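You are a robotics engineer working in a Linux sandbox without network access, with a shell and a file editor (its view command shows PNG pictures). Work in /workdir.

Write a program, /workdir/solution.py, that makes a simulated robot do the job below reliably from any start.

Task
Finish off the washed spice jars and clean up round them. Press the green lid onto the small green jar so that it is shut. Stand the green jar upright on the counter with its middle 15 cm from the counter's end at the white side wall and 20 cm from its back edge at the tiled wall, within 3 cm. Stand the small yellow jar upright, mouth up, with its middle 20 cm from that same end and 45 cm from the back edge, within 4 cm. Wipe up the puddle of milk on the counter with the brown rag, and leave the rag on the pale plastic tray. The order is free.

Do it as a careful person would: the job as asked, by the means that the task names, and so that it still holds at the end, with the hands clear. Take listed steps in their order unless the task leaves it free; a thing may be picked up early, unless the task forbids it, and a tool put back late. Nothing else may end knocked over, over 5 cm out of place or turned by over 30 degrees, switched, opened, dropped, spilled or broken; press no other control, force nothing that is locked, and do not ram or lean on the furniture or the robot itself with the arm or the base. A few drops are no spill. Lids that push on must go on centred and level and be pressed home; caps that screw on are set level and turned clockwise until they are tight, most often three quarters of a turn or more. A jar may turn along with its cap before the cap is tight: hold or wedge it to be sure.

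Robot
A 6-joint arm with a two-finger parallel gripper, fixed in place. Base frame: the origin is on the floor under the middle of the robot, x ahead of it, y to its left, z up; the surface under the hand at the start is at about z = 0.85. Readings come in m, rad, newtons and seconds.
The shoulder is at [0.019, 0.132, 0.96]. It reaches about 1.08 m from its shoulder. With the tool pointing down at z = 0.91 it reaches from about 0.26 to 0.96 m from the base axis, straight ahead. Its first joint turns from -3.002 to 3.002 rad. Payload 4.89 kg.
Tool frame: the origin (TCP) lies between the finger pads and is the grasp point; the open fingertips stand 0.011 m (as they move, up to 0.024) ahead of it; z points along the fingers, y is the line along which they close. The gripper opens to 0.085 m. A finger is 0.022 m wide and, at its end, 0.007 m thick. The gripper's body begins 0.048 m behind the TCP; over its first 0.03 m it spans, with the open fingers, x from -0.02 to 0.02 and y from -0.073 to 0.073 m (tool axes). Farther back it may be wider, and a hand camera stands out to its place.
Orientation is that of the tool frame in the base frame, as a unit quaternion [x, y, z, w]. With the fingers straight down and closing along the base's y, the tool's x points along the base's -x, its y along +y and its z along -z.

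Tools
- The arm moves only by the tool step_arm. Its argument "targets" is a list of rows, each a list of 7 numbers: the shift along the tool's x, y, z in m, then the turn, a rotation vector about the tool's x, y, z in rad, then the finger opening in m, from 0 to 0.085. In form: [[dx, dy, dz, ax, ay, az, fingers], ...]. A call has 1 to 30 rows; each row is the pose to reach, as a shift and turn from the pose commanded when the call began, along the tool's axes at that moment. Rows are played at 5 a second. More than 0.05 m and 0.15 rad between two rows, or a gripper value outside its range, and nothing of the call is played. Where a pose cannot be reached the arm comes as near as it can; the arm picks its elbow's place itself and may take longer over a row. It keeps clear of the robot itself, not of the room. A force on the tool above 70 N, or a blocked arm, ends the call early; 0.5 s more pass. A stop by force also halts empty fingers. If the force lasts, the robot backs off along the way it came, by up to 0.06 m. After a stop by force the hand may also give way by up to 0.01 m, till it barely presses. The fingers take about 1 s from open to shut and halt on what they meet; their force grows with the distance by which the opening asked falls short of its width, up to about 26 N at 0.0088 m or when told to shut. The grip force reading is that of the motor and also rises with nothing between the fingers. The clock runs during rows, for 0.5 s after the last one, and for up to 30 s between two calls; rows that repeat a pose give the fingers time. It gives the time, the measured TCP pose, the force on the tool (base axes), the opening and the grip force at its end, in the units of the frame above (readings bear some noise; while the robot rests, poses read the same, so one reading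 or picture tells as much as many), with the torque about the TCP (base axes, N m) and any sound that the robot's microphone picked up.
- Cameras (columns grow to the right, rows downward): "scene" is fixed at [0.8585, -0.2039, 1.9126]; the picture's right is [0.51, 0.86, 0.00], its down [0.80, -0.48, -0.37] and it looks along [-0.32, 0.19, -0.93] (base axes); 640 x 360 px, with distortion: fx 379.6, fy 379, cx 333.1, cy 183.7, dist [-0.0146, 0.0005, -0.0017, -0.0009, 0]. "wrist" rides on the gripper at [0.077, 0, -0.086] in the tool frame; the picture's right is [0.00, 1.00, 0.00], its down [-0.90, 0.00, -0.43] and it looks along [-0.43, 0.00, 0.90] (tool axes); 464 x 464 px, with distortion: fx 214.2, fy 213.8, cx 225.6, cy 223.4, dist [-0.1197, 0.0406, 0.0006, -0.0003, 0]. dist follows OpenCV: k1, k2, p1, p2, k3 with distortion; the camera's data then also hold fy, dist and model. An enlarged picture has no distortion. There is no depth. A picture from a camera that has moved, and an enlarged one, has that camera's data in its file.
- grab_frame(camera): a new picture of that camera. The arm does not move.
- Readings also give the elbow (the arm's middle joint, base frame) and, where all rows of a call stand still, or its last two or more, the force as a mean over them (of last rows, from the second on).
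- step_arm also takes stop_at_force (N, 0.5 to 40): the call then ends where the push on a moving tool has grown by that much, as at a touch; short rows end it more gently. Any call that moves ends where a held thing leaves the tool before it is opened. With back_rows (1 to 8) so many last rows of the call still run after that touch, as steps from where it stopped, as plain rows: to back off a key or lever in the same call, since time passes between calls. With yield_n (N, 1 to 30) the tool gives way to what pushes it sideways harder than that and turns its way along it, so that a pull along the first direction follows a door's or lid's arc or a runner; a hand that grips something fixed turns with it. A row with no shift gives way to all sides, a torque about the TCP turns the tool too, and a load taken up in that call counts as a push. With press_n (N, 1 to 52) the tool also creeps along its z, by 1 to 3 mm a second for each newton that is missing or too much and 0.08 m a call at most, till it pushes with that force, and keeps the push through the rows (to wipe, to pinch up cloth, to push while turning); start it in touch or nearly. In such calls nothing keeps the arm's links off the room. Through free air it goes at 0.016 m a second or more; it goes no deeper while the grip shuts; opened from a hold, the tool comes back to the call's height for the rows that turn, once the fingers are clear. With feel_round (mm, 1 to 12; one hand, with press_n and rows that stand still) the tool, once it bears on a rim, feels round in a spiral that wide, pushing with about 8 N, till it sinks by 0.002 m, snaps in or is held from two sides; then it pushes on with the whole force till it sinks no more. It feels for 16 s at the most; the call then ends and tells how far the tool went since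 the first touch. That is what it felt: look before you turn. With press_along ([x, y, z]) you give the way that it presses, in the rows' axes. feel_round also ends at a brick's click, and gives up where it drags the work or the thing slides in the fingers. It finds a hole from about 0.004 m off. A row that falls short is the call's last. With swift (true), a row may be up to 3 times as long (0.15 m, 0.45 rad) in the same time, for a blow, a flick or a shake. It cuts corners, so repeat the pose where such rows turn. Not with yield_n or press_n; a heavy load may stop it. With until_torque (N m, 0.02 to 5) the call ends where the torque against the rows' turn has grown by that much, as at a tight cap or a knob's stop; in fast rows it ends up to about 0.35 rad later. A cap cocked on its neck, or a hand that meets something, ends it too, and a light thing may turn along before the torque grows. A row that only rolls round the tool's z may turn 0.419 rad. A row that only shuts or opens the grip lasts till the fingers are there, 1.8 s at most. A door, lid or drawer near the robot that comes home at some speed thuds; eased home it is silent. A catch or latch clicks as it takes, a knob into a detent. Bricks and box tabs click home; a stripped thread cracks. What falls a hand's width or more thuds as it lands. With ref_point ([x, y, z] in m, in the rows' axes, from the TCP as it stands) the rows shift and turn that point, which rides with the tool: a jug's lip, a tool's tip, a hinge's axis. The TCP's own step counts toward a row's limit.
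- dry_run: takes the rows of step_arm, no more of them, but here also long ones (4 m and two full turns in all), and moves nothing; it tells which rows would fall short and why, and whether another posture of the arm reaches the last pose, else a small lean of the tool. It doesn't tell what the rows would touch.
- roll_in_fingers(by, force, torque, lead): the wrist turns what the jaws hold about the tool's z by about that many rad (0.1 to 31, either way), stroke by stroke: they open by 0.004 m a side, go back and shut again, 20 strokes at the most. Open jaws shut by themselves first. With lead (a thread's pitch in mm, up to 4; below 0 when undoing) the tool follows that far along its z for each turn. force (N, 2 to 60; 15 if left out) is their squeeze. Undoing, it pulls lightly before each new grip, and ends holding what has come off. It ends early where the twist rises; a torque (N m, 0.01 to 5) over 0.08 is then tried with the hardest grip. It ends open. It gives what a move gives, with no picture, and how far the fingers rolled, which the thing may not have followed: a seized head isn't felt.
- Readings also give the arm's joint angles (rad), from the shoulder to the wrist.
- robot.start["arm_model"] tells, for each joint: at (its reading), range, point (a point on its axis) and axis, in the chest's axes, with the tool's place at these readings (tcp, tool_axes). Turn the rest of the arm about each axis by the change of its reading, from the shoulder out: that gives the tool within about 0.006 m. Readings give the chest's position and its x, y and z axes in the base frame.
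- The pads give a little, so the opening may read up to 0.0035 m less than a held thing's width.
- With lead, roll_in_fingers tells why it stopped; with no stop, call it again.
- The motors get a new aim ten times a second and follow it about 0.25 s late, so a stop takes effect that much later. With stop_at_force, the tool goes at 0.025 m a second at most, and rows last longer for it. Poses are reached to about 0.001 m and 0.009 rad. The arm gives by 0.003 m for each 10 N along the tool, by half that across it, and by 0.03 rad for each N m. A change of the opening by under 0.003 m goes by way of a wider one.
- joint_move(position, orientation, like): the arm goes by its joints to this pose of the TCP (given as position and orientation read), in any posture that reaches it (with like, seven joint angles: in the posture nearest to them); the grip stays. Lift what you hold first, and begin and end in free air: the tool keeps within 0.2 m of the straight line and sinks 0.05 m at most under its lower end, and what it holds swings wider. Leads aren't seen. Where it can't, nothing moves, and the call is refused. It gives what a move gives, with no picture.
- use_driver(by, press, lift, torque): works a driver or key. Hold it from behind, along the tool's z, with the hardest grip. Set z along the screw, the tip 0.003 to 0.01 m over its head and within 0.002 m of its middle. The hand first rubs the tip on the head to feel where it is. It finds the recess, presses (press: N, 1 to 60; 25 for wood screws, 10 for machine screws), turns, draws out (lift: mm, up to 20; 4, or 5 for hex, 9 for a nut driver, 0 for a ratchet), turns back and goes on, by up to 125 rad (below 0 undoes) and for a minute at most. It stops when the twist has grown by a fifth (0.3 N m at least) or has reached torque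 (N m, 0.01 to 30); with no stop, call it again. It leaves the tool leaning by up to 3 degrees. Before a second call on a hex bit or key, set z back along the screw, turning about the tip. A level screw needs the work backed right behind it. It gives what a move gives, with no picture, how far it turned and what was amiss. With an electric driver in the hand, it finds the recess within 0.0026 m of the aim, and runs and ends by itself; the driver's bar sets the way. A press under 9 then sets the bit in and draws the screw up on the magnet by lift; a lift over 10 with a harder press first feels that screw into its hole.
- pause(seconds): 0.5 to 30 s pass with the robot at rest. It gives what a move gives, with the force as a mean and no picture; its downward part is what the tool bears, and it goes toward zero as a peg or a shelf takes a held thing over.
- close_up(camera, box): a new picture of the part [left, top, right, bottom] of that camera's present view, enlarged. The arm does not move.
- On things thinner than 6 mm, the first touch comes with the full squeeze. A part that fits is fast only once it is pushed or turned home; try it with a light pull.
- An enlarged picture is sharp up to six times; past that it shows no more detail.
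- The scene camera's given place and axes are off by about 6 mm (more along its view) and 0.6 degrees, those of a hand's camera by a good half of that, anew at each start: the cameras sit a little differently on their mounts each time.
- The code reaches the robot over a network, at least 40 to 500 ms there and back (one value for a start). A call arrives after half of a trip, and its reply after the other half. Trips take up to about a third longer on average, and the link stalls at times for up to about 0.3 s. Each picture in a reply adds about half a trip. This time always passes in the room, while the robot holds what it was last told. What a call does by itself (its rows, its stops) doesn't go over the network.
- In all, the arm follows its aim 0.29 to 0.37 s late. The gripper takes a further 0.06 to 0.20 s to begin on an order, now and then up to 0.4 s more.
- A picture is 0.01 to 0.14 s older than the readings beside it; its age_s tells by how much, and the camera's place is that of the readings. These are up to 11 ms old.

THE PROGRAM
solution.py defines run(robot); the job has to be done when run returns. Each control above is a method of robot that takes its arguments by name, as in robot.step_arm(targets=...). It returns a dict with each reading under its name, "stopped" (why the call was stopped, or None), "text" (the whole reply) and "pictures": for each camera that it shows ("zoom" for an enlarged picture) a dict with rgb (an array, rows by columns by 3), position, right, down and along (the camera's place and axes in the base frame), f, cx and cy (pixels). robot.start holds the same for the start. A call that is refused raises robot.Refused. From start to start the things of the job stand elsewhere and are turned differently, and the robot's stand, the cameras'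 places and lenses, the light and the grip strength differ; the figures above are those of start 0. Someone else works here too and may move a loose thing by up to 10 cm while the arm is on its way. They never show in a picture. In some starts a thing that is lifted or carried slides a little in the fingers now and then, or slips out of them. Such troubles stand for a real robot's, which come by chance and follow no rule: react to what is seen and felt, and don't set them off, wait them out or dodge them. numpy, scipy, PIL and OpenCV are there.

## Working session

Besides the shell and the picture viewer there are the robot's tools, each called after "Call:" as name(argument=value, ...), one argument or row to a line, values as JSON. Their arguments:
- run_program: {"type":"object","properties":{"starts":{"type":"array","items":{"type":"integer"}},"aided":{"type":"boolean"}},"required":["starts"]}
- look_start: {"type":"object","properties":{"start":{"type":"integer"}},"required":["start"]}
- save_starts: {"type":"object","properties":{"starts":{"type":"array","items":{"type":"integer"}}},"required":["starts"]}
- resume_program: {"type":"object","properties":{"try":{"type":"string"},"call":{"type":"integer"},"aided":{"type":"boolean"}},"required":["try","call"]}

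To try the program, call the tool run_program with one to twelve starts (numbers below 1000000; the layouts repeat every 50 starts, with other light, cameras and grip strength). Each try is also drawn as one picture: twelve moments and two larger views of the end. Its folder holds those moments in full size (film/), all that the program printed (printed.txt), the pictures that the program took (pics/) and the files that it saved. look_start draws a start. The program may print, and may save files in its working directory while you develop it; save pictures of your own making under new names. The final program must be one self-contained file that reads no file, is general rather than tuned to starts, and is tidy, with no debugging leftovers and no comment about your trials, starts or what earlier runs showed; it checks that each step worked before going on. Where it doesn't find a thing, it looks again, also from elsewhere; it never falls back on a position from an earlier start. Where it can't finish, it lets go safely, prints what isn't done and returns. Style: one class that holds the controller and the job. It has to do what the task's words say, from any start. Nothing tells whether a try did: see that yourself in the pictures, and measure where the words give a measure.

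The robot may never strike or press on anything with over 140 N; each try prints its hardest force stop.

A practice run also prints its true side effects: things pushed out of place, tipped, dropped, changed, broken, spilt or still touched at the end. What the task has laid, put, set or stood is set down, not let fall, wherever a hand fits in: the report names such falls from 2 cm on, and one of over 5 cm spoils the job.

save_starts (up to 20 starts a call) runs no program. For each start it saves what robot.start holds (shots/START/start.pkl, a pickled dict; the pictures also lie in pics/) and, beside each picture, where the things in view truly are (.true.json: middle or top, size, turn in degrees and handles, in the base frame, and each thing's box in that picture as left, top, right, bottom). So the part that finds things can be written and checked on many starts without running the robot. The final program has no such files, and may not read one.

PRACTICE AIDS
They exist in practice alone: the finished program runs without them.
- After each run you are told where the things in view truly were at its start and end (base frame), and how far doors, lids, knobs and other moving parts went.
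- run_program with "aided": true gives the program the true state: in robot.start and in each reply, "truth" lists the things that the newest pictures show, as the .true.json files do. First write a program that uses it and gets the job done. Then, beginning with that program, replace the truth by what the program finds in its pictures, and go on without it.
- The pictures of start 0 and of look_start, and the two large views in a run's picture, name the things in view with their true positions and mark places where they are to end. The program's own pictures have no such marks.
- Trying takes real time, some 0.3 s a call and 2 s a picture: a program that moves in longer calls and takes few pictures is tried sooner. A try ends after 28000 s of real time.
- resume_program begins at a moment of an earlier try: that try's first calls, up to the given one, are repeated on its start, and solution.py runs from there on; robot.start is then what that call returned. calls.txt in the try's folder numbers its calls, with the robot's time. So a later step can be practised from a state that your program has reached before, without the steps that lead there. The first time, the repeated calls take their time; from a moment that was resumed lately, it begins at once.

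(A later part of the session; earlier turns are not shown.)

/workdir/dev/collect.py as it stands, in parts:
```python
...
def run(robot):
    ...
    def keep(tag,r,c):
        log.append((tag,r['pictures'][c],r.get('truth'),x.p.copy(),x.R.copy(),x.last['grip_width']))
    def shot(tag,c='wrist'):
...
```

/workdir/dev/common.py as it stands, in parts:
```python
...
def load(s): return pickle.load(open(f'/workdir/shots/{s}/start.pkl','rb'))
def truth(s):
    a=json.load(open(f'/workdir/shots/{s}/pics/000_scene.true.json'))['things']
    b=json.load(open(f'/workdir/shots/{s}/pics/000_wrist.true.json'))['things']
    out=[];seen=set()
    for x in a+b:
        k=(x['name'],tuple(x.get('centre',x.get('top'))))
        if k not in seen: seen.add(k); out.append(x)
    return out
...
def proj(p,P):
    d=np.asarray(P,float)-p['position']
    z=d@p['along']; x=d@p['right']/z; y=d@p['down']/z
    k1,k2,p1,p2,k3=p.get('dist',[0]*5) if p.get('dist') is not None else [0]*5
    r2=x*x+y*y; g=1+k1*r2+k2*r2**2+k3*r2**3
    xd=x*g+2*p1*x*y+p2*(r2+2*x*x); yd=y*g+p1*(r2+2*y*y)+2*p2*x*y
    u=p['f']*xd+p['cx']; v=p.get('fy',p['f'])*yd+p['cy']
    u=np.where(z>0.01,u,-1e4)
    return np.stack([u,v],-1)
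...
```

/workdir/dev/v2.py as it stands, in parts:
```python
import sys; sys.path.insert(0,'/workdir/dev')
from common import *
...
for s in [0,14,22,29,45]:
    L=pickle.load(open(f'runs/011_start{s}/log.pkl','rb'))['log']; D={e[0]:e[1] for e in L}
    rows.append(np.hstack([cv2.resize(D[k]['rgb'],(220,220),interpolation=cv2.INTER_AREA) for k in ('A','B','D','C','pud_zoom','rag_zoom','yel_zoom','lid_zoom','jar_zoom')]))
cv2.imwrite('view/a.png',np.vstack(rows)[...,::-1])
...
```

View /workdir/view/a.png

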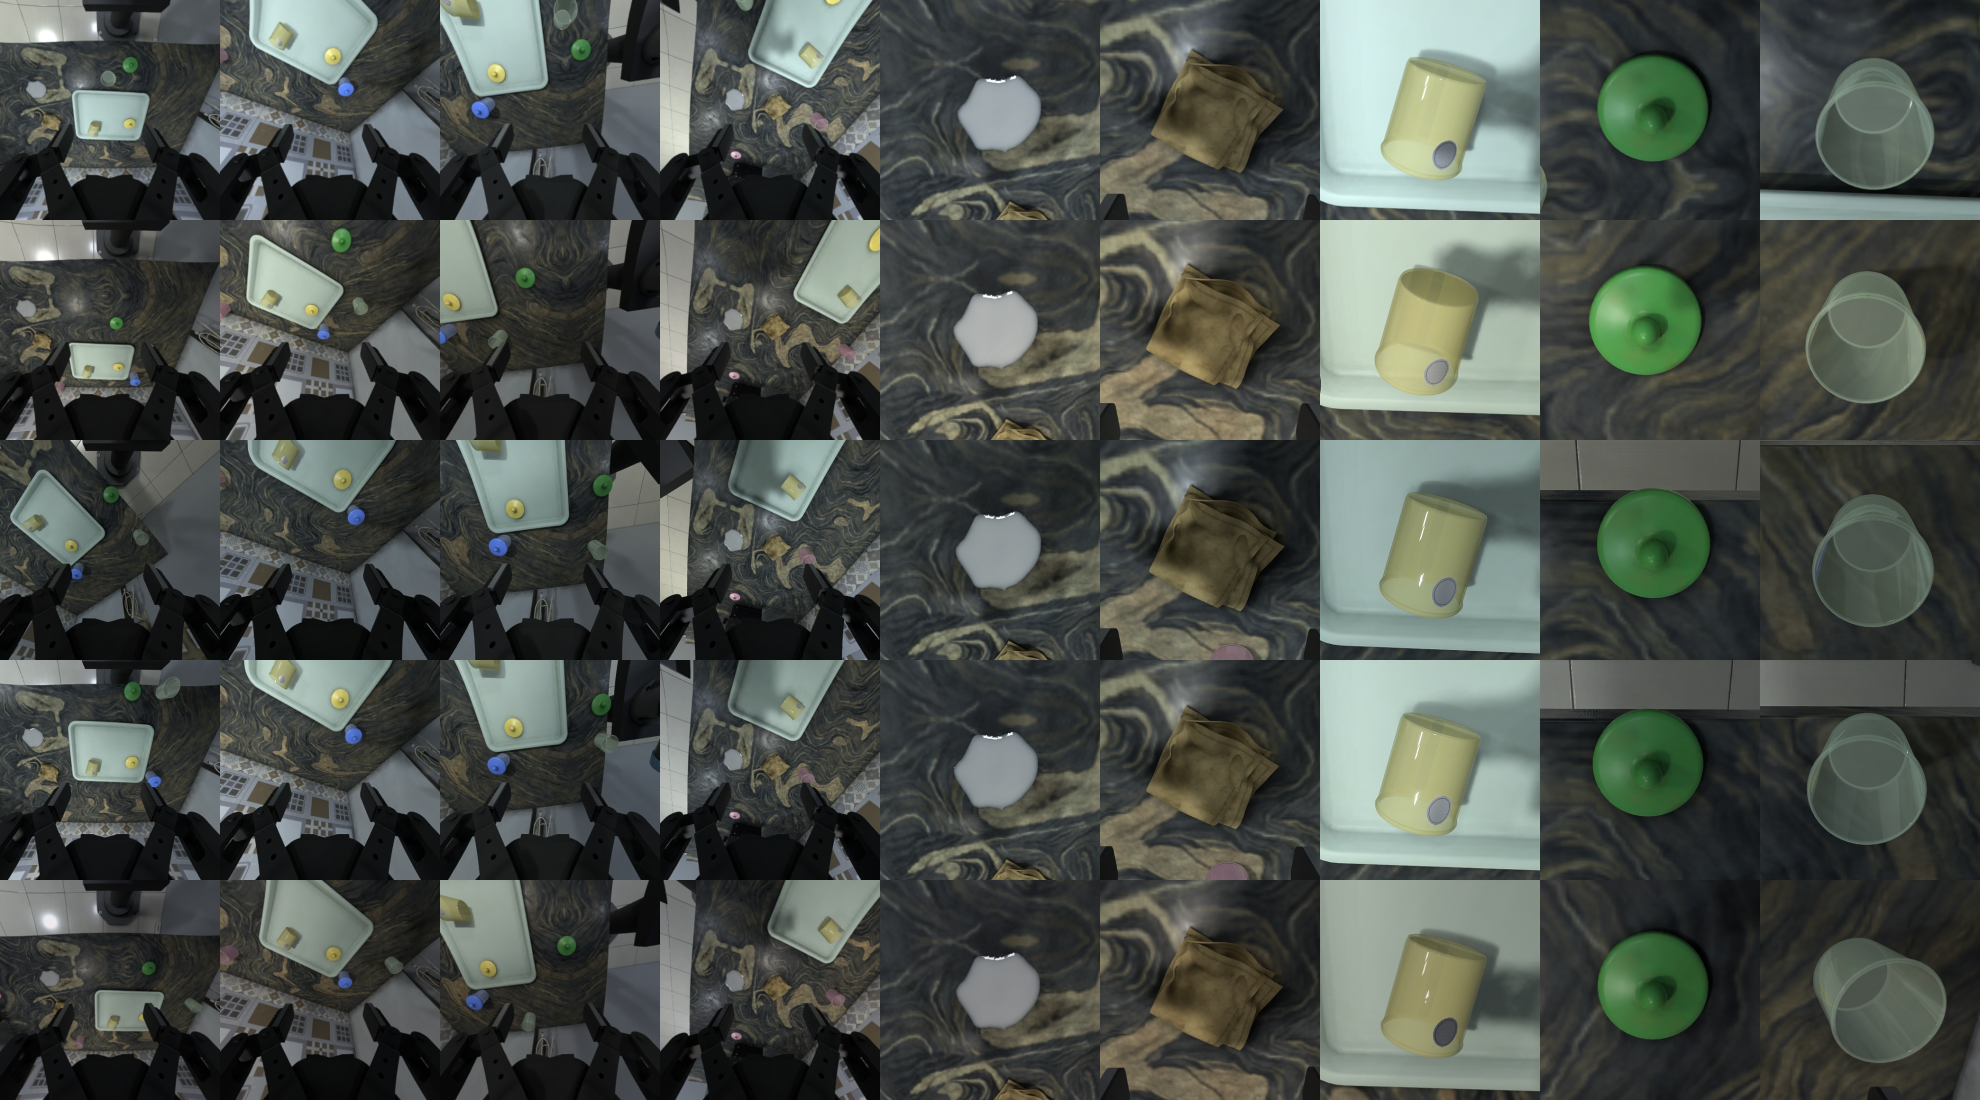

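```bash
cd /workdir; cat > dev/v3.py <<'E'
import sys; sys.path.insert(0,'/workdir/dev')
from common import *
S=[0,1,3,7,10,14,17,20,22,26,29,45]
def feat(rgb):
    l=np.log(cv2.GaussianBlur(rgb.astype(np.float32),(0,0),1.0)+6)
    return np.stack([l.mean(-1), l[...,0]-l[...,2], l[...,1]-(l[...,0]+l[...,2])/2],-1)
rows=[]
for s in S:
    d=pickle.load(open(f'runs/011_start{s}/log.pkl','rb')); D={e[0]:e[1] for e in d['log']}
    C=d['C']; a=d['a']; u=np.array([np.cos(a),np.sin(a),0]); v=np.array([-np.sin(a),np.cos(a),0])
    def patch(k,P,r):
        g=np.array([[i,j,0] for i in np.linspace(-r,r,15) for j in np.linspace(-r,r,15)])
        uv=proj(D[k],P+g).round().astype(int); H,W=D[k]['rgb'].shape[:2]
        ok=(uv[:,0]>=0)&(uv[:,0]<W)&(uv[:,1]>=0)&(uv[:,1]<H); uv=uv[ok]
        return np.median(feat(D[k]['rgb'])[uv[:,1],uv[:,0]],0)
    def mid(k,y=232,x=232,r=50): return np.median(feat(D[k]['rgb'])[y-r:y+r,x-r:x+r].reshape(-1,3),0)
    tray=np.median(feat(D['yel_zoom']['rgb'])[20:100,50:200].reshape(-1,3),0)
    rag=mid('rag_zoom'); pud=mid('pud_zoom',r=40); yel=mid('yel_zoom'); lid=mid('lid_zoom'); jar=mid('jar_zoom',y=280)
    mar=np.median(feat(D['rag']['rgb'])[20:230].reshape(-1,3),0)
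    tan=np.median(feat(D['rag_zoom']['rgb'])[400:430,90:150].reshape(-1,3),0)
    f=lambda q:'%5.2f %5.2f %5.2f'%tuple(q)
    print('%2d'%s,'marble',f(mar),'| rel: tray',f(tray-mar),'rag',f(rag-mar),'tan',f(tan-mar),'pud',f(pud-mar),'yel',f(yel-mar),'lid',f(lid-mar),'jar',f(jar-mar))
    if s in (0,14,45):
        r=[]
        for k in ('A','C','S'):
            F=feat(D[k]['rgb']); F=F-np.median(F.reshape(-1,3),0)
            r+=[cv2.resize(np.clip(128+F[...,2]*800,0,255).astype(np.uint8),(320,320)),cv2.resize(np.clip(100+F[...,1]*180,0,255).astype(np.uint8),(320,320))]
        rows.append(np.hstack(r))
cv2.imwrite('view/a.png',np.vstack(rows))
E
python3 dev/v3.py
```

```text
 0 marble  4.44 -0.09  0.05 | rel: tray  1.00 -0.02  0.02 rag -0.13  0.50  0.08 tan  0.30  0.28  0.02 pud  0.72  0.01 -0.04 yel  0.77  0.37  0.11 lid -0.11  0.05  0.56 jar  0.25  0.05  0.06
 1 marble  4.21 -0.12  0.04 | rel: tray  0.93  0.02  0.04 rag  0.09  0.50  0.09 tan  0.46  0.30  0.03 pud  0.83 -0.01 -0.03 yel  0.70  0.41  0.13 lid  0.17  0.04  0.59 jar  0.24  0.00  0.06
 3 marble  4.20 -0.07  0.06 | rel: tray  0.89 -0.02  0.02 rag -0.04  0.50  0.08 tan  0.38  0.28  0.02 pud  0.71  0.01 -0.04 yel  0.66  0.39  0.12 lid -0.21  0.05  0.58 jar  0.21  0.05  0.05
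 7 marble  4.04  0.06  0.03 | rel: tray  1.21 -0.05  0.04 rag  0.36  0.48  0.09 tan  0.75  0.26  0.03 pud  1.06 -0.01 -0.02 yel  1.01  0.34  0.13 lid  0.35  0.06  0.59 jar  0.60  0.05  0.08
10 marble  4.45 -0.09  0.06 | rel: tray  0.76  0.02  0.02 rag -0.05  0.50  0.08 tan  0.25  0.29  0.02 pud  0.53 -0.02 -0.04 yel  0.53  0.40  0.12 lid -0.28  0.06  0.57 jar  0.06  0.02  0.05
14 marble  4.15  0.00  0.04 | rel: tray  1.20 -0.01  0.04 rag  0.33  0.49  0.09 tan  0.65  0.28  0.03 pud  1.05 -0.01 -0.03 yel  0.99  0.38  0.13 lid  0.32  0.07  0.61 jar  0.56  0.04  0.07
17 marble  4.11  0.01  0.03 | rel: tray  1.22 -0.04  0.03 rag  0.22  0.49  0.09 tan  0.62  0.27  0.03 pud  0.88  0.00 -0.03 yel  1.00  0.35  0.12 lid  0.27  0.06  0.55 jar  0.51  0.07  0.07
20 marble  4.10 -0.03  0.05 | rel: tray  1.15  0.01  0.04 rag  0.50  0.51  0.09 tan  0.60  0.29  0.04 pud  0.93 -0.02 -0.03 yel  0.96  0.38  0.13 lid  0.30  0.09  0.59 jar  0.58  0.04  0.08
22 marble  4.10 -0.08  0.06 | rel: tray  1.05 -0.03  0.02 rag  0.07  0.50  0.08 tan  0.61  0.27  0.02 pud  0.96  0.01 -0.04 yel  0.86  0.38  0.12 lid  0.13  0.07  0.55 jar  0.32  0.07  0.05
26 marble  4.25 -0.05  0.04 | rel: tray  0.98 -0.01  0.02 rag -0.11  0.51  0.08 tan  0.32  0.29  0.02 pud  0.74  0.00 -0.04 yel  0.76  0.38  0.12 lid -0.23  0.05  0.57 jar  0.16  0.04  0.05
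29 marble  4.24 -0.07  0.05 | rel: tray  1.10  0.00  0.02 rag  0.05  0.51  0.08 tan  0.40  0.30  0.02 pud  0.81  0.00 -0.04 yel  0.88  0.38  0.12 lid -0.17  0.03  0.57 jar  0.25  0.03  0.05
45 marble  4.08 -0.01  0.03 | rel: tray  1.06  0.01  0.04 rag  0.16  0.51  0.09 tan  0.54  0.30  0.03 pud  0.89 -0.01 -0.03 yel  0.83  0.40  0.14 lid  0.12  0.05  0.57 jar  0.45  0.03  0.07
```

View /workdir/view/a.png

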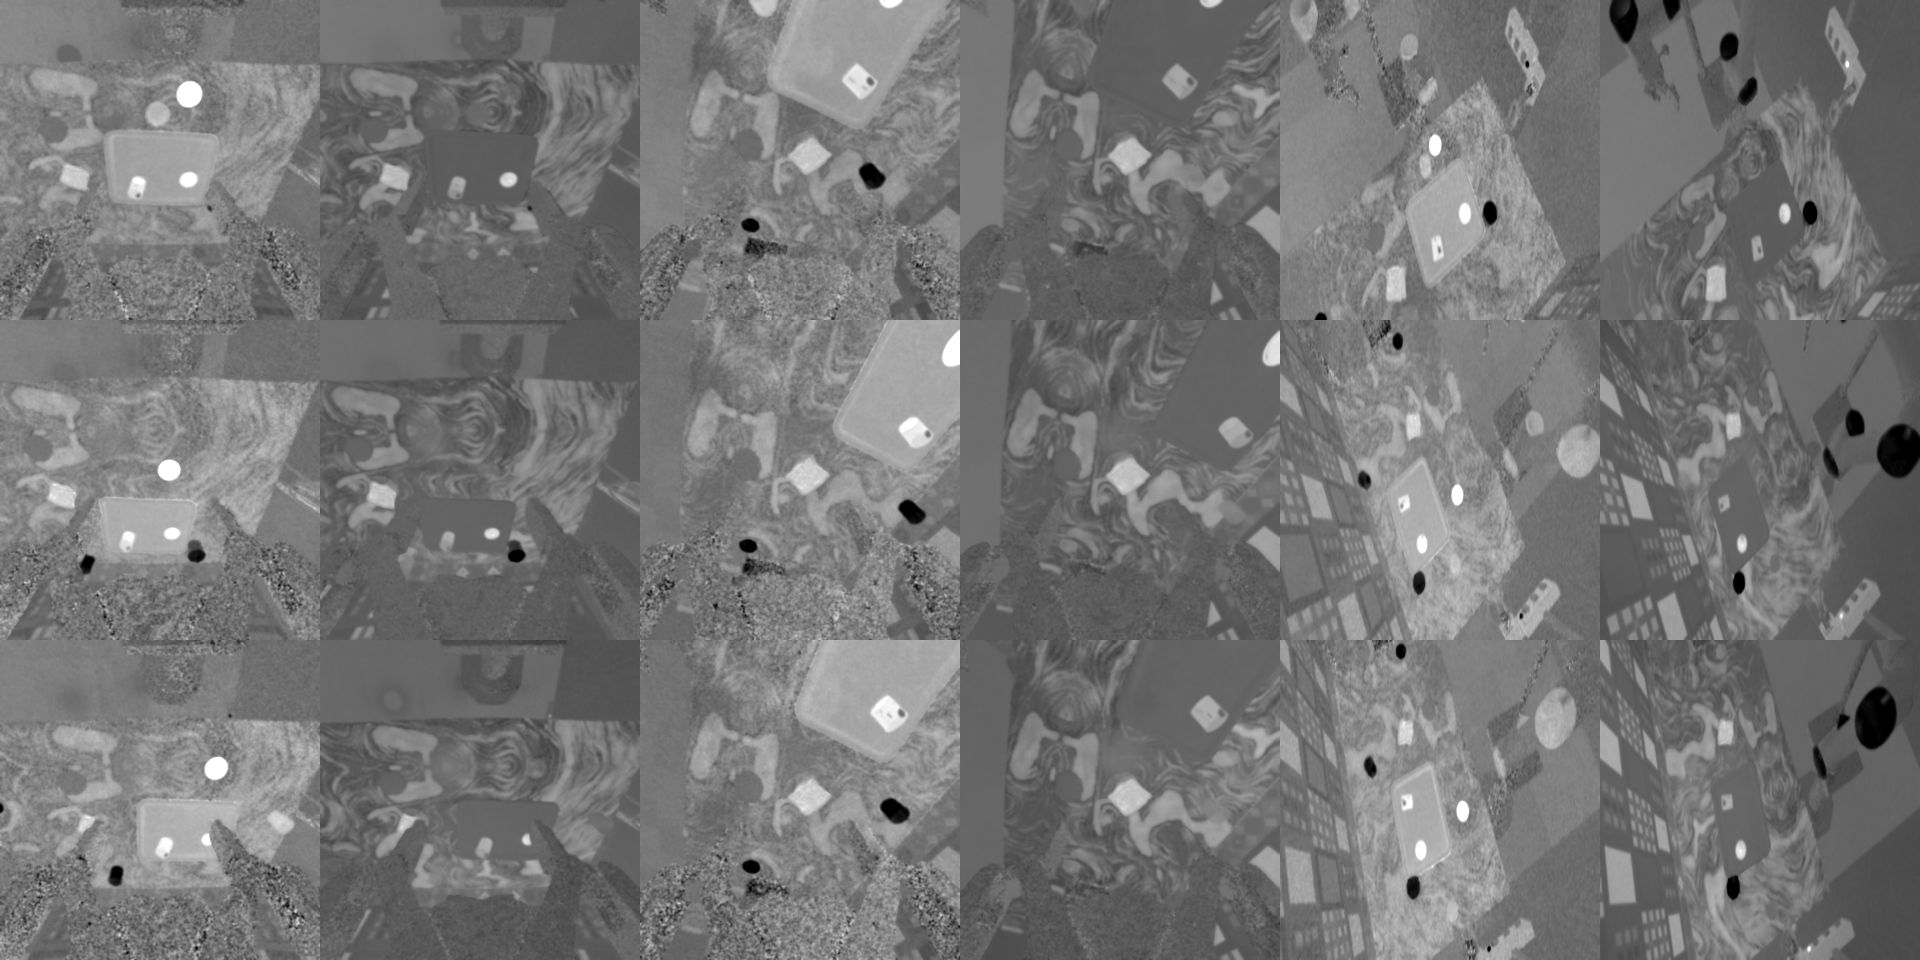

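```bash
cd /workdir; mkdir -p src; cat > src/00_head.py <<'E'
"""Shut and place the spice jars, wipe up the milk and leave the rag on the tray.

A tool pose is (x, y, z, yaw, lean): the fingers always close along a level line, yaw is the
heading that faces away from the hand camera, and lean swings the fingertips toward that heading.
Colours are (light, warm, green) in log units, with the pale tray as the white reference.
"""
from types import SimpleNamespace as Record

import cv2
import numpy as np
from scipy import ndimage, optimize
from scipy.spatial.transform import Rotation

COUNTER = 0.85
UP = np.array([0.0, 0.0, 1.0])
WIDE = 0.085

# Goals: distance from the back edge, distance from the side wall, accepted error.
GOALS = {"green jar": (0.20, 0.15, 0.015), "yellow jar": (0.45, 0.20, 0.02)}

# Outlines as rings of (height along the axis from the thing's middle, radius).
JAR = ((-0.031, 0.0258), (0.028, 0.0287), (0.032, 0.0278))
LID = ((-0.015, 0.032), (-0.010, 0.032), (-0.008, 0.029))
JAR_HALF, JAR_RADIUS, LID_HALF = 0.032, 0.0275, 0.015
LID_SEAT = 0.042        # from the jar's middle to the middle of its shut lid
KNOB_GRIP = 0.0225      # from the lid's middle up to the TCP that holds its knob
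TRAY_FLOOR, TRAY_RIM, TRAY_BORDER = 0.003, 0.02, 0.027

WALL_FITTINGS = 0.065   # sockets, cables and cloths may stand out this far from the side wall
MARGIN = 0.010          # least room between the robot and anything that it must not touch
APPROACH = 0.07         # length of the straight run onto a thing
FINGERTIP = 0.024       # reach of the shut fingertips ahead of the TCP


E
cat > src/20_vision.py <<'E'
    # ------------------------------------------------------------------ pictures

    def make_view(self, picture, camera):
        """A picture with its camera model, its colours and the pixels that the robot leaves free."""
        rgb = np.log(cv2.GaussianBlur(picture["rgb"].astype(np.float32), (0, 0), 0.8) + 6)
        red, green, blue = rgb.transpose(2, 0, 1)
        view = Record(
            camera=camera, size=rgb.shape[1::-1], origin=np.array(picture["position"], float),
            axes=np.column_stack([picture[name] for name in ("right", "down", "along")]),
            matrix=np.array([[picture["f"], 0, picture["cx"]],
                             [0, picture.get("fy", picture["f"]), picture["cy"]], [0, 0, 1.0]]),
            dist=np.array(picture.get("dist", np.zeros(5)), float),
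            raw=np.dstack([rgb.mean(2), red - blue, green - (red + blue) / 2]))
        columns, rows = np.meshgrid(*(np.linspace(0, n - 1, n // 3) for n in view.size))
        origin, rays = self.rays(view, np.column_stack([columns.ravel(), rows.ravel()]))
        centres, radii = self.body_balls(self.pose[None], self.reading["grip_width"], self.load)[:2]
        offsets = centres[0] - origin
        apart = np.linalg.norm(offsets, axis=1) > radii + 0.025
        along = np.maximum(rays @ offsets[apart].T, 0)
        hidden = ((offsets[apart] ** 2).sum(1) - along ** 2 < radii[apart] ** 2).any(1)
        view.free = cv2.resize((~hidden).reshape(rows.shape).astype(np.float32), view.size)
        return view

    def snap(self, camera="wrist"):
        return self.make_view(self.robot.grab_frame(camera=camera)["pictures"][camera], camera)

    def enlarge(self, view, point, half):
        """A close-up of what the view's camera shows within half metres of the point."""
        around = point + half * np.array([[a, b, 0] for a in (-1, 1) for b in (-1, 1)]) @ view.axes.T
        pixels = self.project(view, around)
        low = np.maximum(pixels.min(0), 0).astype(int)
        high = np.minimum(pixels.max(0), view.size).astype(int)
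        if (high - low).min() < 24:
            return view
        reply = self.robot.close_up(camera=view.camera, box=[*low.tolist(), *high.tolist()])
        return self.make_view(reply["pictures"]["zoom"], view.camera)

    def colours(self, view):
        return view.raw - self.white[view.camera]

    def camera_frame(self, view):
        error = self.mount[view.camera]
        return view.origin + view.axes @ error[:3], view.axes @ cv2.Rodrigues(error[3:])[0]

    def project(self, view, points):
        origin, axes = self.camera_frame(view)
        local = (points - origin) @ axes
        depth = np.maximum(local[..., 2], 1e-3)
        x, y = local[..., 0] / depth, local[..., 1] / depth
        k1, k2, p1, p2, k3 = view.dist
        r2 = np.minimum(x * x + y * y, 4.0)
        gain = 1 + r2 * (k1 + r2 * (k2 + r2 * k3))
        bent = np.stack([x * gain + 2 * p1 * x * y + p2 * (r2 + 2 * x * x),
                         y * gain + p1 * (r2 + 2 * y * y) + 2 * p2 * x * y], -1)
        pixels = bent * view.matrix.diagonal()[:2] + view.matrix[:2, 2]
        return np.clip(np.where(r2[..., None] < 4.0, pixels, -1e4), -1e4, 1e4)

    def rays(self, view, pixels):
        origin, axes = self.camera_frame(view)
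        flat = cv2.undistortPointsIter(np.array(pixels, float)[:, None], view.matrix, view.dist,
                                       None, None, (cv2.TERM_CRITERIA_COUNT, 12, 0))[:, 0]
        rays = np.column_stack([flat, np.ones(len(flat))]) @ axes.T
        return origin, rays / np.linalg.norm(rays, axis=1, keepdims=True)

    def on_counter(self, view, pixels):
        origin, rays = self.rays(view, pixels)
        return (origin + rays * (COUNTER - origin[2]) / rays[:, 2:])[:, :2]

    @staticmethod
    def grid(middle, half, cell, height):
        """A level square of points; its rows run along x and its columns along y."""
        steps = np.arange(-half, half + cell / 2, cell)
        x, y = np.meshgrid(middle[0] + steps, middle[1] + steps, indexing="ij")
        return np.dstack([x, y, np.full_like(x, height)])

    def sample(self, view, image, points):
        """The image's values at a grid of points, and which of them the view really shows."""
        pixels = self.project(view, points).astype(np.float32)
        seen = cv2.remap(view.free, pixels, None, cv2.INTER_LINEAR) > 0.99
        return cv2.remap(image, pixels, None, cv2.INTER_LINEAR, borderMode=cv2.BORDER_REPLICATE), seen

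    @staticmethod
    def ramp(values, zero, one):
        return np.clip((values - zero) / (one - zero), 0, 1).astype(np.float32)

    # ------------------------------------------------------------------ the room

    def find_counter(self, views):
        """Find the dark counter's corner between the two pale walls, and its depth."""
        cell = 0.004
        points = self.grid((0.65, -0.1), 0.9, cell, COUNTER)
        slopes, count = 0, 1e-6
        for view in views:
            wall, seen = self.sample(view, view.raw[..., 0] - 4 * view.raw[..., 2], points)
            seen = ndimage.binary_erosion(seen, iterations=3)
            slope = np.dstack(np.gradient(cv2.GaussianBlur(wall, (0, 0), 1.2)))
            slopes, count = slopes + slope * seen[..., None], count + seen[..., None]
        slopes = (slopes / count).astype(np.float32)
        middle = (len(points) - 1) / 2

        def best_corner(angle):
            turn = self.level_axes(angle)[:2, :2]
            warp = cv2.getRotationMatrix2D((middle, middle), -np.degrees(angle), 1)
            steps = cv2.warpAffine(slopes, warp, slopes.shape[:2]) @ turn
            steps = steps / (0.08 + np.abs(steps))
            score = steps[..., 0].cumsum(1) + steps[..., 1].cumsum(0)
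            score[:int(middle)] = 0
            row, column = np.unravel_index(score.argmax(), score.shape)
            front = steps[:row - int(0.4 / cell), :column, 0].sum(1).argmin()
            corner = points.mean((0, 1))[:2] + turn @ (np.array([row, column]) - middle) * cell
            return Record(score=score[row, column] * cell, angle=angle, depth=(row - front) * cell,
                          corner=np.append(corner, COUNTER), axes=self.level_axes(angle))

        best = Record(angle=0.0)
        for span, step in ((66, 2.0), (2, 0.25)):
            angles = best.angle + np.radians(np.arange(-span, span + step / 2, step))
            best = max(map(best_corner, angles), key=lambda found: found.score)
        self.counter = best

    def counter_point(self, from_back, from_side, height=0.0):
        return self.counter.corner + self.counter.axes @ [-from_back, -from_side, height]

    def wall_distances(self, points):
        """Distances of points from the counter's back edge and from its end at the side wall."""
        local = (self.counter.corner - points) @ self.counter.axes
        return local[..., 0], local[..., 1]

    def inside_counter(self, points, border=0.0):
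        back, side = self.wall_distances(points)
        return (back > border) & (back < self.counter.depth - border) & (side > border)

    def balance_white(self, views):
        """Take the tray, the largest bright patch of the counter, as each camera's white."""
        points = self.grid((0.65, -0.1), 0.7, 0.005, COUNTER + TRAY_FLOOR)
        for camera in {view.camera for view in views}:
            patches = []
            for view in (view for view in views if view.camera == camera):
                colours, seen = self.sample(view, view.raw, points)
                seen &= self.inside_counter(points, 0.03)
                if seen.any():
                    light = np.where(seen, colours[..., 0] - np.percentile(colours[seen, 0], 25), 0)
                    floor = ndimage.minimum_filter(light, 21)
                    row, column = np.unravel_index(floor.argmax(), floor.shape)
                    patch = colours[max(row - 10, 0):row + 11, max(column - 10, 0):column + 11]
                    patches.append((floor.max(), np.median(patch, (0, 1))))
            if patches:
                white = max(patches, key=lambda patch: patch[0])[1]
                self.white[camera] = white * np.float32([0, 1, 1])

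    def calibrate(self, views):
        """Correct both cameras' mounts so that all views agree on the counter's pattern."""
        cell = 0.002
        points = self.grid(self.counter_point(0.45, 0.55), 0.65, cell, COUNTER)
        tops = []
        for view in views:
            colours, seen = self.sample(view, self.colours(view), points)
            light = colours[..., 0]
            marble = (seen & self.inside_counter(points, 0.01) & (np.abs(colours[..., 2]) < 0.09)
                      & ~self.over_tray(points, 0.025))
            detail = cv2.GaussianBlur(light, (0, 0), 1.2) - cv2.GaussianBlur(light, (0, 0), 6)
            detail /= np.sqrt(cv2.GaussianBlur(detail ** 2, (0, 0), 10)) + 0.01
            marble = cv2.erode(cv2.medianBlur(marble.astype(np.uint8), 5), np.ones((19, 19)))
            tops.append((np.clip(128 + 45 * detail, 0, 255).astype(np.uint8), marble))

        def pixels(view, cells):
            return self.project(view, points[0, 0] + np.pad(cells[:, 0, ::-1] * cell, ((0, 0), (0, 1))))

        pairs = []
        flow = dict(winSize=(25, 25), maxLevel=2)
        for i, (first, first_ok) in enumerate(tops):
            for j, (second, second_ok) in enumerate(tops[:i]):
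                marks = cv2.goodFeaturesToTrack(first, 150, 0.05, 10, mask=first_ok & second_ok,
                                                blockSize=15)
                if marks is None:
                    continue
                there, ok, misfit = cv2.calcOpticalFlowPyrLK(first, second, marks, None, **flow)
                good = (ok[:, 0] == 1) & (misfit[:, 0] < 18)
                if good.sum() >= 8:
                    pairs.append((views[i], pixels(views[i], marks[good]),
                                  views[j], pixels(views[j], there[good])))
        if not pairs:
            return
        spread = np.tile(np.repeat([0.005, 0.008], 3), 2)

        def gaps(errors):
            self.mount = {"wrist": errors[:6], "scene": errors[6:]}
            apart = [self.on_counter(a, at_a) - self.on_counter(b, at_b) for a, at_a, b, at_b in pairs]
            return np.concatenate([np.vstack(apart).ravel() / 0.0007, errors / spread])

        gaps(optimize.least_squares(gaps, np.zeros(12), x_scale=spread, loss="soft_l1").x)

    def find_tray(self, views):
        """Fit a rectangle to the pale tray's rim."""
        cell = 0.004
        points = self.grid((0.65, -0.1), 0.7, cell, COUNTER + TRAY_RIM)
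        votes, count = 0, 1e-6
        for view in views:
            colours, seen = self.sample(view, self.colours(view), points)
            seen &= self.inside_counter(points, 0.01)
            if seen.any():
                light, warm, green = cv2.GaussianBlur(colours, (0, 0), 1).transpose(2, 0, 1)
                pale = (light > np.percentile(light[seen], 25) + 0.5) & (green - 0.2 * warm > -0.025)
                votes, count = votes + (pale & (np.abs(warm) < 0.12) & seen), count + seen
        patch = self.largest_patch(ndimage.binary_opening(votes / count > 0.5, iterations=4))
        if patch.sum() * cell ** 2 > 0.04:
            middle, size, degrees = cv2.minAreaRect(points[patch][:, :2].astype(np.float32))
            self.tray = Record(centre=np.array([*middle, COUNTER]), half=np.array(size) / 2 + cell / 2,
                               axes=self.level_axes(np.radians(degrees)))

    @staticmethod
    def largest_patch(mask):
        labels, number = ndimage.label(mask)
        return labels == (np.bincount(labels.ravel())[1:].argmax() + 1 if number else -1)

    def outside_tray(self, points):
        """How far points lie outside the tray's outer edge; below zero over the tray."""
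        if self.tray is None:
            return np.ones(np.shape(points)[:-1])
        beyond = np.abs(((points - self.tray.centre) @ self.tray.axes)[..., :2]) - self.tray.half
        return np.linalg.norm(np.maximum(beyond, 0), axis=-1) + np.minimum(beyond.max(-1), 0)

    def over_tray(self, points, border=0.0):
        return self.outside_tray(points) < border

    def floor_under(self, point):
        return COUNTER + TRAY_FLOOR * float(self.over_tray(point))

E
cat > src/10_kin.py <<'E'
class JarJob:
    """Controller of the arm and the steps of the job."""

    def __init__(self, robot):
        self.robot = robot
        self.opening = WIDE
        self.load = None
        self.counter = self.tray = None
        self.things, self.others = {}, []
        self.mount = {camera: np.zeros(6) for camera in ("wrist", "scene")}
        self.white = {camera: np.zeros(3, np.float32) for camera in ("wrist", "scene")}
        self.arm = self.measure_arm(robot.start)
        self.take(robot.start)

    # ------------------------------------------------------------------ geometry of the robot

    @staticmethod
    def measure_arm(start):
        """Link lengths and joint limits from the arm's model."""
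        model = start["arm_model"]
        point, axis = np.array(model["point"]), np.array(model["axis"])
        across = axis[1]

        def length(step):
            return np.linalg.norm(step - across * (step @ across))

        return Record(base=np.array(start["chest position"]) + point[0],
                      upper=length(point[3] - point[0]), fore=length(point[4] - point[3]),
                      shoulder_side=(point[1] - point[0]) @ across,
                      wrist_side=(point[5] - point[0]) @ across,
                      wrist=abs((point[6] - point[5]) @ axis[5]),
                      hand=(np.array(model["tcp"]) - point[5]) @ axis[6],
                      roll_limit=model["range"][6][1] - 0.12)

    @staticmethod
    def level_axes(angle):
        return Rotation.from_rotvec(angle * UP).as_matrix()

    @staticmethod
    def wrap(angle):
        return (angle + np.pi) % (2 * np.pi) - np.pi

    @staticmethod
    def tool_axes(poses):
        """The tool's x, y and z as the columns of a matrix, for one pose or for many."""
        yaw, lean = poses[..., 3, None], poses[..., 4, None]
        heading = np.concatenate([np.cos(yaw), np.sin(yaw), 0 * yaw], -1)
        return np.stack([-np.cos(lean) * heading - np.sin(lean) * UP, np.cross(UP, heading),
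                         np.sin(lean) * heading - np.cos(lean) * UP], -1)

    def bearing(self, point):
        """The direction in which a point lies, seen from the arm's first joint."""
        return np.arctan2(point[..., 1] - self.arm.base[1], point[..., 0] - self.arm.base[0])

    @staticmethod
    def hand_balls(opening):
        """Balls (x, y, z, radius) in the tool frame that cover the hand; fingertips come first."""
        half = opening / 2
        tip = FINGERTIP - 0.013 * (opening / WIDE) ** 3
        finger = [(0.006, half + 0.004, tip - 0.006, 0.007), (-0.006, half + 0.004, tip - 0.006, 0.007),
                  (0, half + 0.008, tip - 0.022, 0.014), (0, half + 0.014, tip - 0.044, 0.019),
                  (0, 0.027 + 0.6 * half, -0.058, 0.022)]
        fingers = [(x, side * y, z, radius) for x, y, z, radius in finger for side in (-1, 1)]
        body = [(0, 0, -0.085, 0.042), (0, 0, -0.125, 0.046), (0, 0, -0.17, 0.048), (0, 0, -0.21, 0.048),
                (0, 0, -0.255, 0.052), (0.080, 0, -0.098, 0.024), (-0.046, 0, -0.105, 0.029)]
        return np.array(fingers + body)

    def body_balls(self, poses, opening, load=None):
        """Balls that cover load, hand and arm at each pose, and whether the arm reaches the pose."""
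        arm, axes = self.arm, self.tool_axes(poses)
        local = self.hand_balls(opening)
        if load is not None:
            local = np.vstack([load.balls, local])
        hand = poses[:, None, :3] + np.einsum("nij,mj->nmi", axes, local[:, :3])

        cross = poses[:, :3] - arm.hand * axes[..., 2]
        away = np.linalg.norm((cross - arm.base)[:, :2], axis=1)
        swing = self.bearing(cross) - np.arcsin(np.minimum(arm.wrist_side / away, 1))
        out = np.column_stack([np.cos(swing), np.sin(swing), 0 * swing])
        left = np.cross(UP, out)
        link = np.cross(axes[..., 2], left)
        bend = np.linalg.norm(link, axis=1)
        link /= bend[:, None]
        wrist = cross - arm.wrist * link
        ahead, above = ((wrist - arm.base) * out).sum(1), wrist[:, 2] - arm.base[2]
        span = np.hypot(ahead, above)
        rise = np.arctan2(above, ahead) + np.arccos(np.clip(
            (arm.upper ** 2 + span ** 2 - arm.fore ** 2) / (2 * arm.upper * span), -1, 1))
        elbow = arm.base + arm.upper * (np.cos(rise)[:, None] * out + np.sin(rise)[:, None] * UP)
        roll = np.arccos(np.clip(-(link * axes[..., 0]).sum(1), -1, 1))
        reached = ((span < arm.upper + arm.fore - 0.02) & (span > 0.16) & (ahead > 0.04)
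                   & (away > arm.wrist_side + 0.04) & (bend > 0.4) & (roll < arm.roll_limit))

        fore_end, side = wrist - arm.wrist_side * left, arm.shoulder_side * left
        links = [(cross - 0.5 * arm.wrist * link, 0.046), (wrist, 0.052), (wrist - 0.02 * link, 0.05),
                 ((wrist + fore_end) / 2, 0.046), (fore_end, 0.052), (fore_end - 0.02 * left, 0.05),
                 (elbow, 0.065), (elbow + 0.55 * side, 0.065), (elbow + 1.1 * side, 0.068)]
        for share in np.linspace(0.14, 0.86, 6):
            links += [(elbow + share * (fore_end - elbow), 0.052),
                      (arm.base + side + share * (elbow - arm.base), 0.062)]
        centres = np.concatenate([hand, np.stack([centre for centre, _ in links], 1)], 1)
        return centres, np.append(local[:, 3], [radius for _, radius in links]), reached

    def take(self, reply):
        """Note the readings of a reply."""
        self.reading = reply
        self.axes = Rotation.from_quat(reply["orientation"]).as_matrix()
        joints = reply["joint angles"]
        rough = joints[0] - joints[-1]
        yaw = rough + self.wrap(np.arctan2(-self.axes[0, 1], self.axes[1, 1]) - rough)
        lean = np.arctan2(self.axes[:2, 2] @ [np.cos(yaw), np.sin(yaw)], -self.axes[2, 2])
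        self.pose = np.array([*reply["position"], yaw, lean])
        return reply

E
cat > dev/off.py <<'E'
import sys,glob,time; sys.path.insert(0,'/workdir/dev')
from common import *
import importlib.util
np.set_printoptions(precision=4, suppress=True, linewidth=200)
src=''.join(open(f).read() for f in sorted(glob.glob('/workdir/src/*.py')))
open('/tmp/sol.py','w').write(src)
spec=importlib.util.spec_from_file_location('sol','/tmp/sol.py'); sol=importlib.util.module_from_spec(spec); spec.loader.exec_module(sol)
from types import SimpleNamespace as NS
S12=[0,1,3,7,10,14,17,20,22,26,29,45]
def job(s):
    st=load(s); return sol.JarJob(NS(start=st))
def corner(s):
    cor=[t for t in truth(s) if t['name']=='left counter corner'][0]
    a=np.radians(cor['yaw']+90); u=np.array([np.cos(a),np.sin(a),0]); v=np.array([-np.sin(a),np.cos(a),0])
    return np.array(cor['top'])+0.3*u+0.16*v,a
def logviews(j,s):
    d=pickle.load(open(f'/workdir/runs/011_start{s}/log.pkl','rb')); V={}
    for tag,pic,tr,p,R,w in d['log']:
        yaw=np.arctan2(-R[0,1],R[1,1]); lean=np.arctan2(R[:2,2]@[np.cos(yaw),np.sin(yaw)],-R[2,2])
        j.pose=np.array([*p,yaw,lean]); V[tag]=j.make_view(pic,'scene' if tag=='S' else 'wrist'); V[tag].rgb=pic['rgb']; V[tag].truth=tr
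    return V
E
cat > dev/t1.py <<'E'
from off import *
out=[]
for s in range(50):
    j=job(s); P=j.robot.start['pictures']; t=time.time()
    j.find_counter([j.make_view(P[c],c) for c in ('scene','wrist')])
    C,a=corner(s); c=j.counter
    out.append('%d:%d,%d,%.1f d%.2f s%.2f'%(s,*((c.corner-C)[:2]*1000),np.degrees(c.angle-a),c.depth,c.score))
print(' | '.join(out),time.time()-t)
E
cd dev; python3 t1.py
```

```text
0:3,9,0.8 d0.81 s0.75 | 1:-12,-3,0.5 d0.79 s1.40 | 2:-12,-2,0.2 d0.80 s1.15 | 3:-4,3,0.5 d0.80 s1.19 | 4:3,0,0.5 d0.80 s1.37 | 5:-10,-4,1.0 d0.80 s1.27 | 6:0,-7,0.0 d0.80 s1.21 | 7:17,0,0.0 d0.82 s1.16 | 8:-6,-11,0.0 d0.80 s0.94 | 9:-15,-24,0.8 d0.79 s0.94 | 10:-20,-9,0.0 d0.80 s0.98 | 11:-4,-10,0.2 d0.80 s1.33 | 12:-3,0,0.8 d0.80 s1.25 | 13:-3,-15,-0.5 d0.80 s0.75 | 14:1,-13,0.0 d0.80 s1.13 | 15:-1,-13,-0.5 d0.80 s0.93 | 16:9,-5,-2.8 d0.76 s0.62 | 17:-4,-2,0.2 d0.80 s1.24 | 18:3,-3,-0.2 d0.81 s0.68 | 19:-8,-11,0.0 d0.80 s1.05 | 20:-19,2,0.5 d0.79 s1.18 | 21:-6,-1,0.0 d0.80 s1.45 | 22:-569,565,90.0 d0.71 s1.18 | 23:-4,4,-0.2 d0.79 s1.21 | 24:2,-8,0.2 d0.80 s1.25 | 25:-4,0,0.5 d0.80 s0.72 | 26:3,-7,0.0 d0.79 s1.12 | 27:-4,-15,0.0 d0.80 s1.23 | 28:0,6,-0.2 d0.80 s1.24 | 29:-4,-7,0.0 d0.80 s1.12 | 30:8,-3,-0.5 d0.80 s1.22 | 31:-5,-10,-0.2 d0.79 s1.48 | 32:0,-7,-0.2 d0.80 s1.27 | 33:22,0,-0.5 d0.81 s1.04 | 34:-2,-3,0.0 d0.80 s0.79 | 35:5,-3,0.0 d0.81 s1.32 | 36:0,-1,-0.2 d0.80 s1.41 | 37:0,-7,0.0 d0.80 s0.89 | 38:0,-25,-0.8 d0.80 s0.71 | 39:15,2,0.2 d0.81 s0.89 | 40:3,2,0.0 d0.80 s0.80 | 41:-4,16,0.0 d0.80 s0.96 | 42:9,-7,0.0 d0.80 s1.15 | 43:0,-1,-0.2 d0.80 s1.28 | 44:6,0,0.2 d0.81 s1.17 | 45:-4,-9,0.5 d0.80 s1.22 | 46:0,0,0.0 d0.80 s1.28 | 47:0,-7,1.0 d0.80 s0.97 | 48:3,-3,0.0 d0.80 s1.45 | 49:0,3,-0.5 d0.80 s1.20 0.6870601177215576
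```

```bash
cd /workdir; python3 - <<'E'
p='src/20_vision.py'; s=open(p).read()
s=s.replace("""            score[:int(middle)] = 0
""","""            robot = middle - points.mean((0, 1))[:2] @ turn / cell
            score[:int(robot[0] + 0.6 / cell)] = 0
            score[:, :max(int(robot[1] + 0.15 / cell), 0)] = 0
""")
open(p,'w').write(s)
E
cat > dev/t2.py <<'E'
from off import *
def setup(s,verbose=False):
    j=job(s); P=j.robot.start['pictures']; t=time.time()
    st=[j.make_view(P[c],c) for c in ('scene','wrist')]
    V=logviews(j,s); sv=[V[k] for k in 'ABDCS']
    j.find_counter(st+sv[:1]); C,a=corner(s); e0=(j.counter.corner-C)[:2]*1000
    j.balance_white(sv); j.find_tray(sv); j.calibrate(sv); j.find_counter(sv); j.find_tray(sv)
    c=j.counter; T=[t for t in truth(s) if t['name']=='plastic tray'][0]
    if verbose: print(s,e0.round(),'->',((c.corner-C)[:2]*1000).round(),round(np.degrees(c.angle-a),2),round(c.depth,3),'wrist',(j.mount['wrist']*1000).round(1),'scene',(j.mount['scene']*1000).round(),'tray',((j.tray.centre-T['top'])[:2]*1000).round(),(j.tray.half*2).round(3),'%.1fs'%(time.time()-t))
    return j,V
if __name__=='__main__':
    for s in S12:
        j,V=setup(s,True); pickle.dump((j.counter,j.tray,j.mount,j.white),open(f'/tmp/cal{s}.pkl','wb'))
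E
cd dev; python3 t2.py
```

```text
0 [4. 2.] -> [ 2. -4.] 0.0 0.8 wrist [-1.1 -1.1 -1.2 -0.2  4.5 -2.9] scene [-4. -1.  2. -1. -5. -1.] tray [ 0. -0.] [0.369 0.295] 4.2s
1 [-12.  -4.] -> [-0. -4.] 0.0 0.8 wrist [ 2.8 -0.6 -0.9  1.7  1.4  3.9] scene [ 0. -1. -5. -5. -0.  5.] tray [-0. -0.] [0.37  0.297] 3.5s
3 [-4.  3.] -> [-0. -4.] 0.0 0.8 wrist [ 3.9 -2.7 -5.4 -5.  -0.5  0.4] scene [ 5. -0.  4.  1. -5.  9.] tray [-0. -1.] [0.369 0.294] 3.6s
7 [18. -4.] -> [-2. -4.] 0.0 0.796 wrist [ 0.9  0.5 -3.1 -3.9  1.3  4. ] scene [ 8.  8.  9. 11.  4.  3.] tray [-1. -2.] [0.371 0.296] 3.5s
10 [-18.  -8.] -> [-2. -4.] 0.25 0.8 wrist [-0.6  2.5  0.1 -5.4 -0.9  5.9] scene [ 3.  2.  3.  5. 14.  3.] tray [ 1. -3.] [0.371 0.295] 3.5s
14 [  2. -14.] -> [-2. -6.] 0.0 0.796 wrist [ 2.   1.1  1.3 -3.5  6.2 -2.6] scene [ 4.  4. -5.  2.  4. -8.] tray [-1. -1.] [0.369 0.295] 3.8s
17 [-4.  2.] -> [ 0. -6.] -0.25 0.796 wrist [-3.6  2.   4.  -3.5  4.2 -7.6] scene [-8. -1. 12. -5. 11.  5.] tray [ 1. -1.] [0.369 0.294] 3.0s
20 [-20.  -2.] -> [-0. -6.] 0.0 0.8 wrist [ 0.   3.8 -4.4 -2.7  2.   1.7] scene [-0. -0. -6. -8. -4.  3.] tray [-1. -2.] [0.37  0.297] 3.4s
22 [ 2. -6.] -> [-2. -6.] -0.25 0.8 wrist [ 0.   0.4  4.   5.9 -2.5 -0.9] scene [ 6.  3.  3.  4. -4. -2.] tray [-1. -1.] [0.368 0.294] 3.3s
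26 [ 4. -8.] -> [-0. -4.] 0.0 0.8 wrist [ 1.1 -0.6 -5.8  1.  -1.7  0.2] scene [ 6.  5. -7. -2. -1.  2.] tray [ 1. -2.] [0.367 0.294] 3.4s
29 [-4. -8.] -> [ 4. -4.] 0.0 0.8 wrist [ 1.5  0.2  0.6 -8.8  5.6 -1.6] scene [ 5.  1. -9.  3. -3. -2.] tray [ 2. -2.] [0.368 0.294] 3.7s
45 [-7. -4.] -> [-0. -6.] 0.0 0.8 wrist [-1.  -0.6 -0.9 -4.1  0.2  5.6] scene [  2.   1.  -7. -11.   4.   7.] tray [-1. -2.] [0.37  0.296] 3.8s
```

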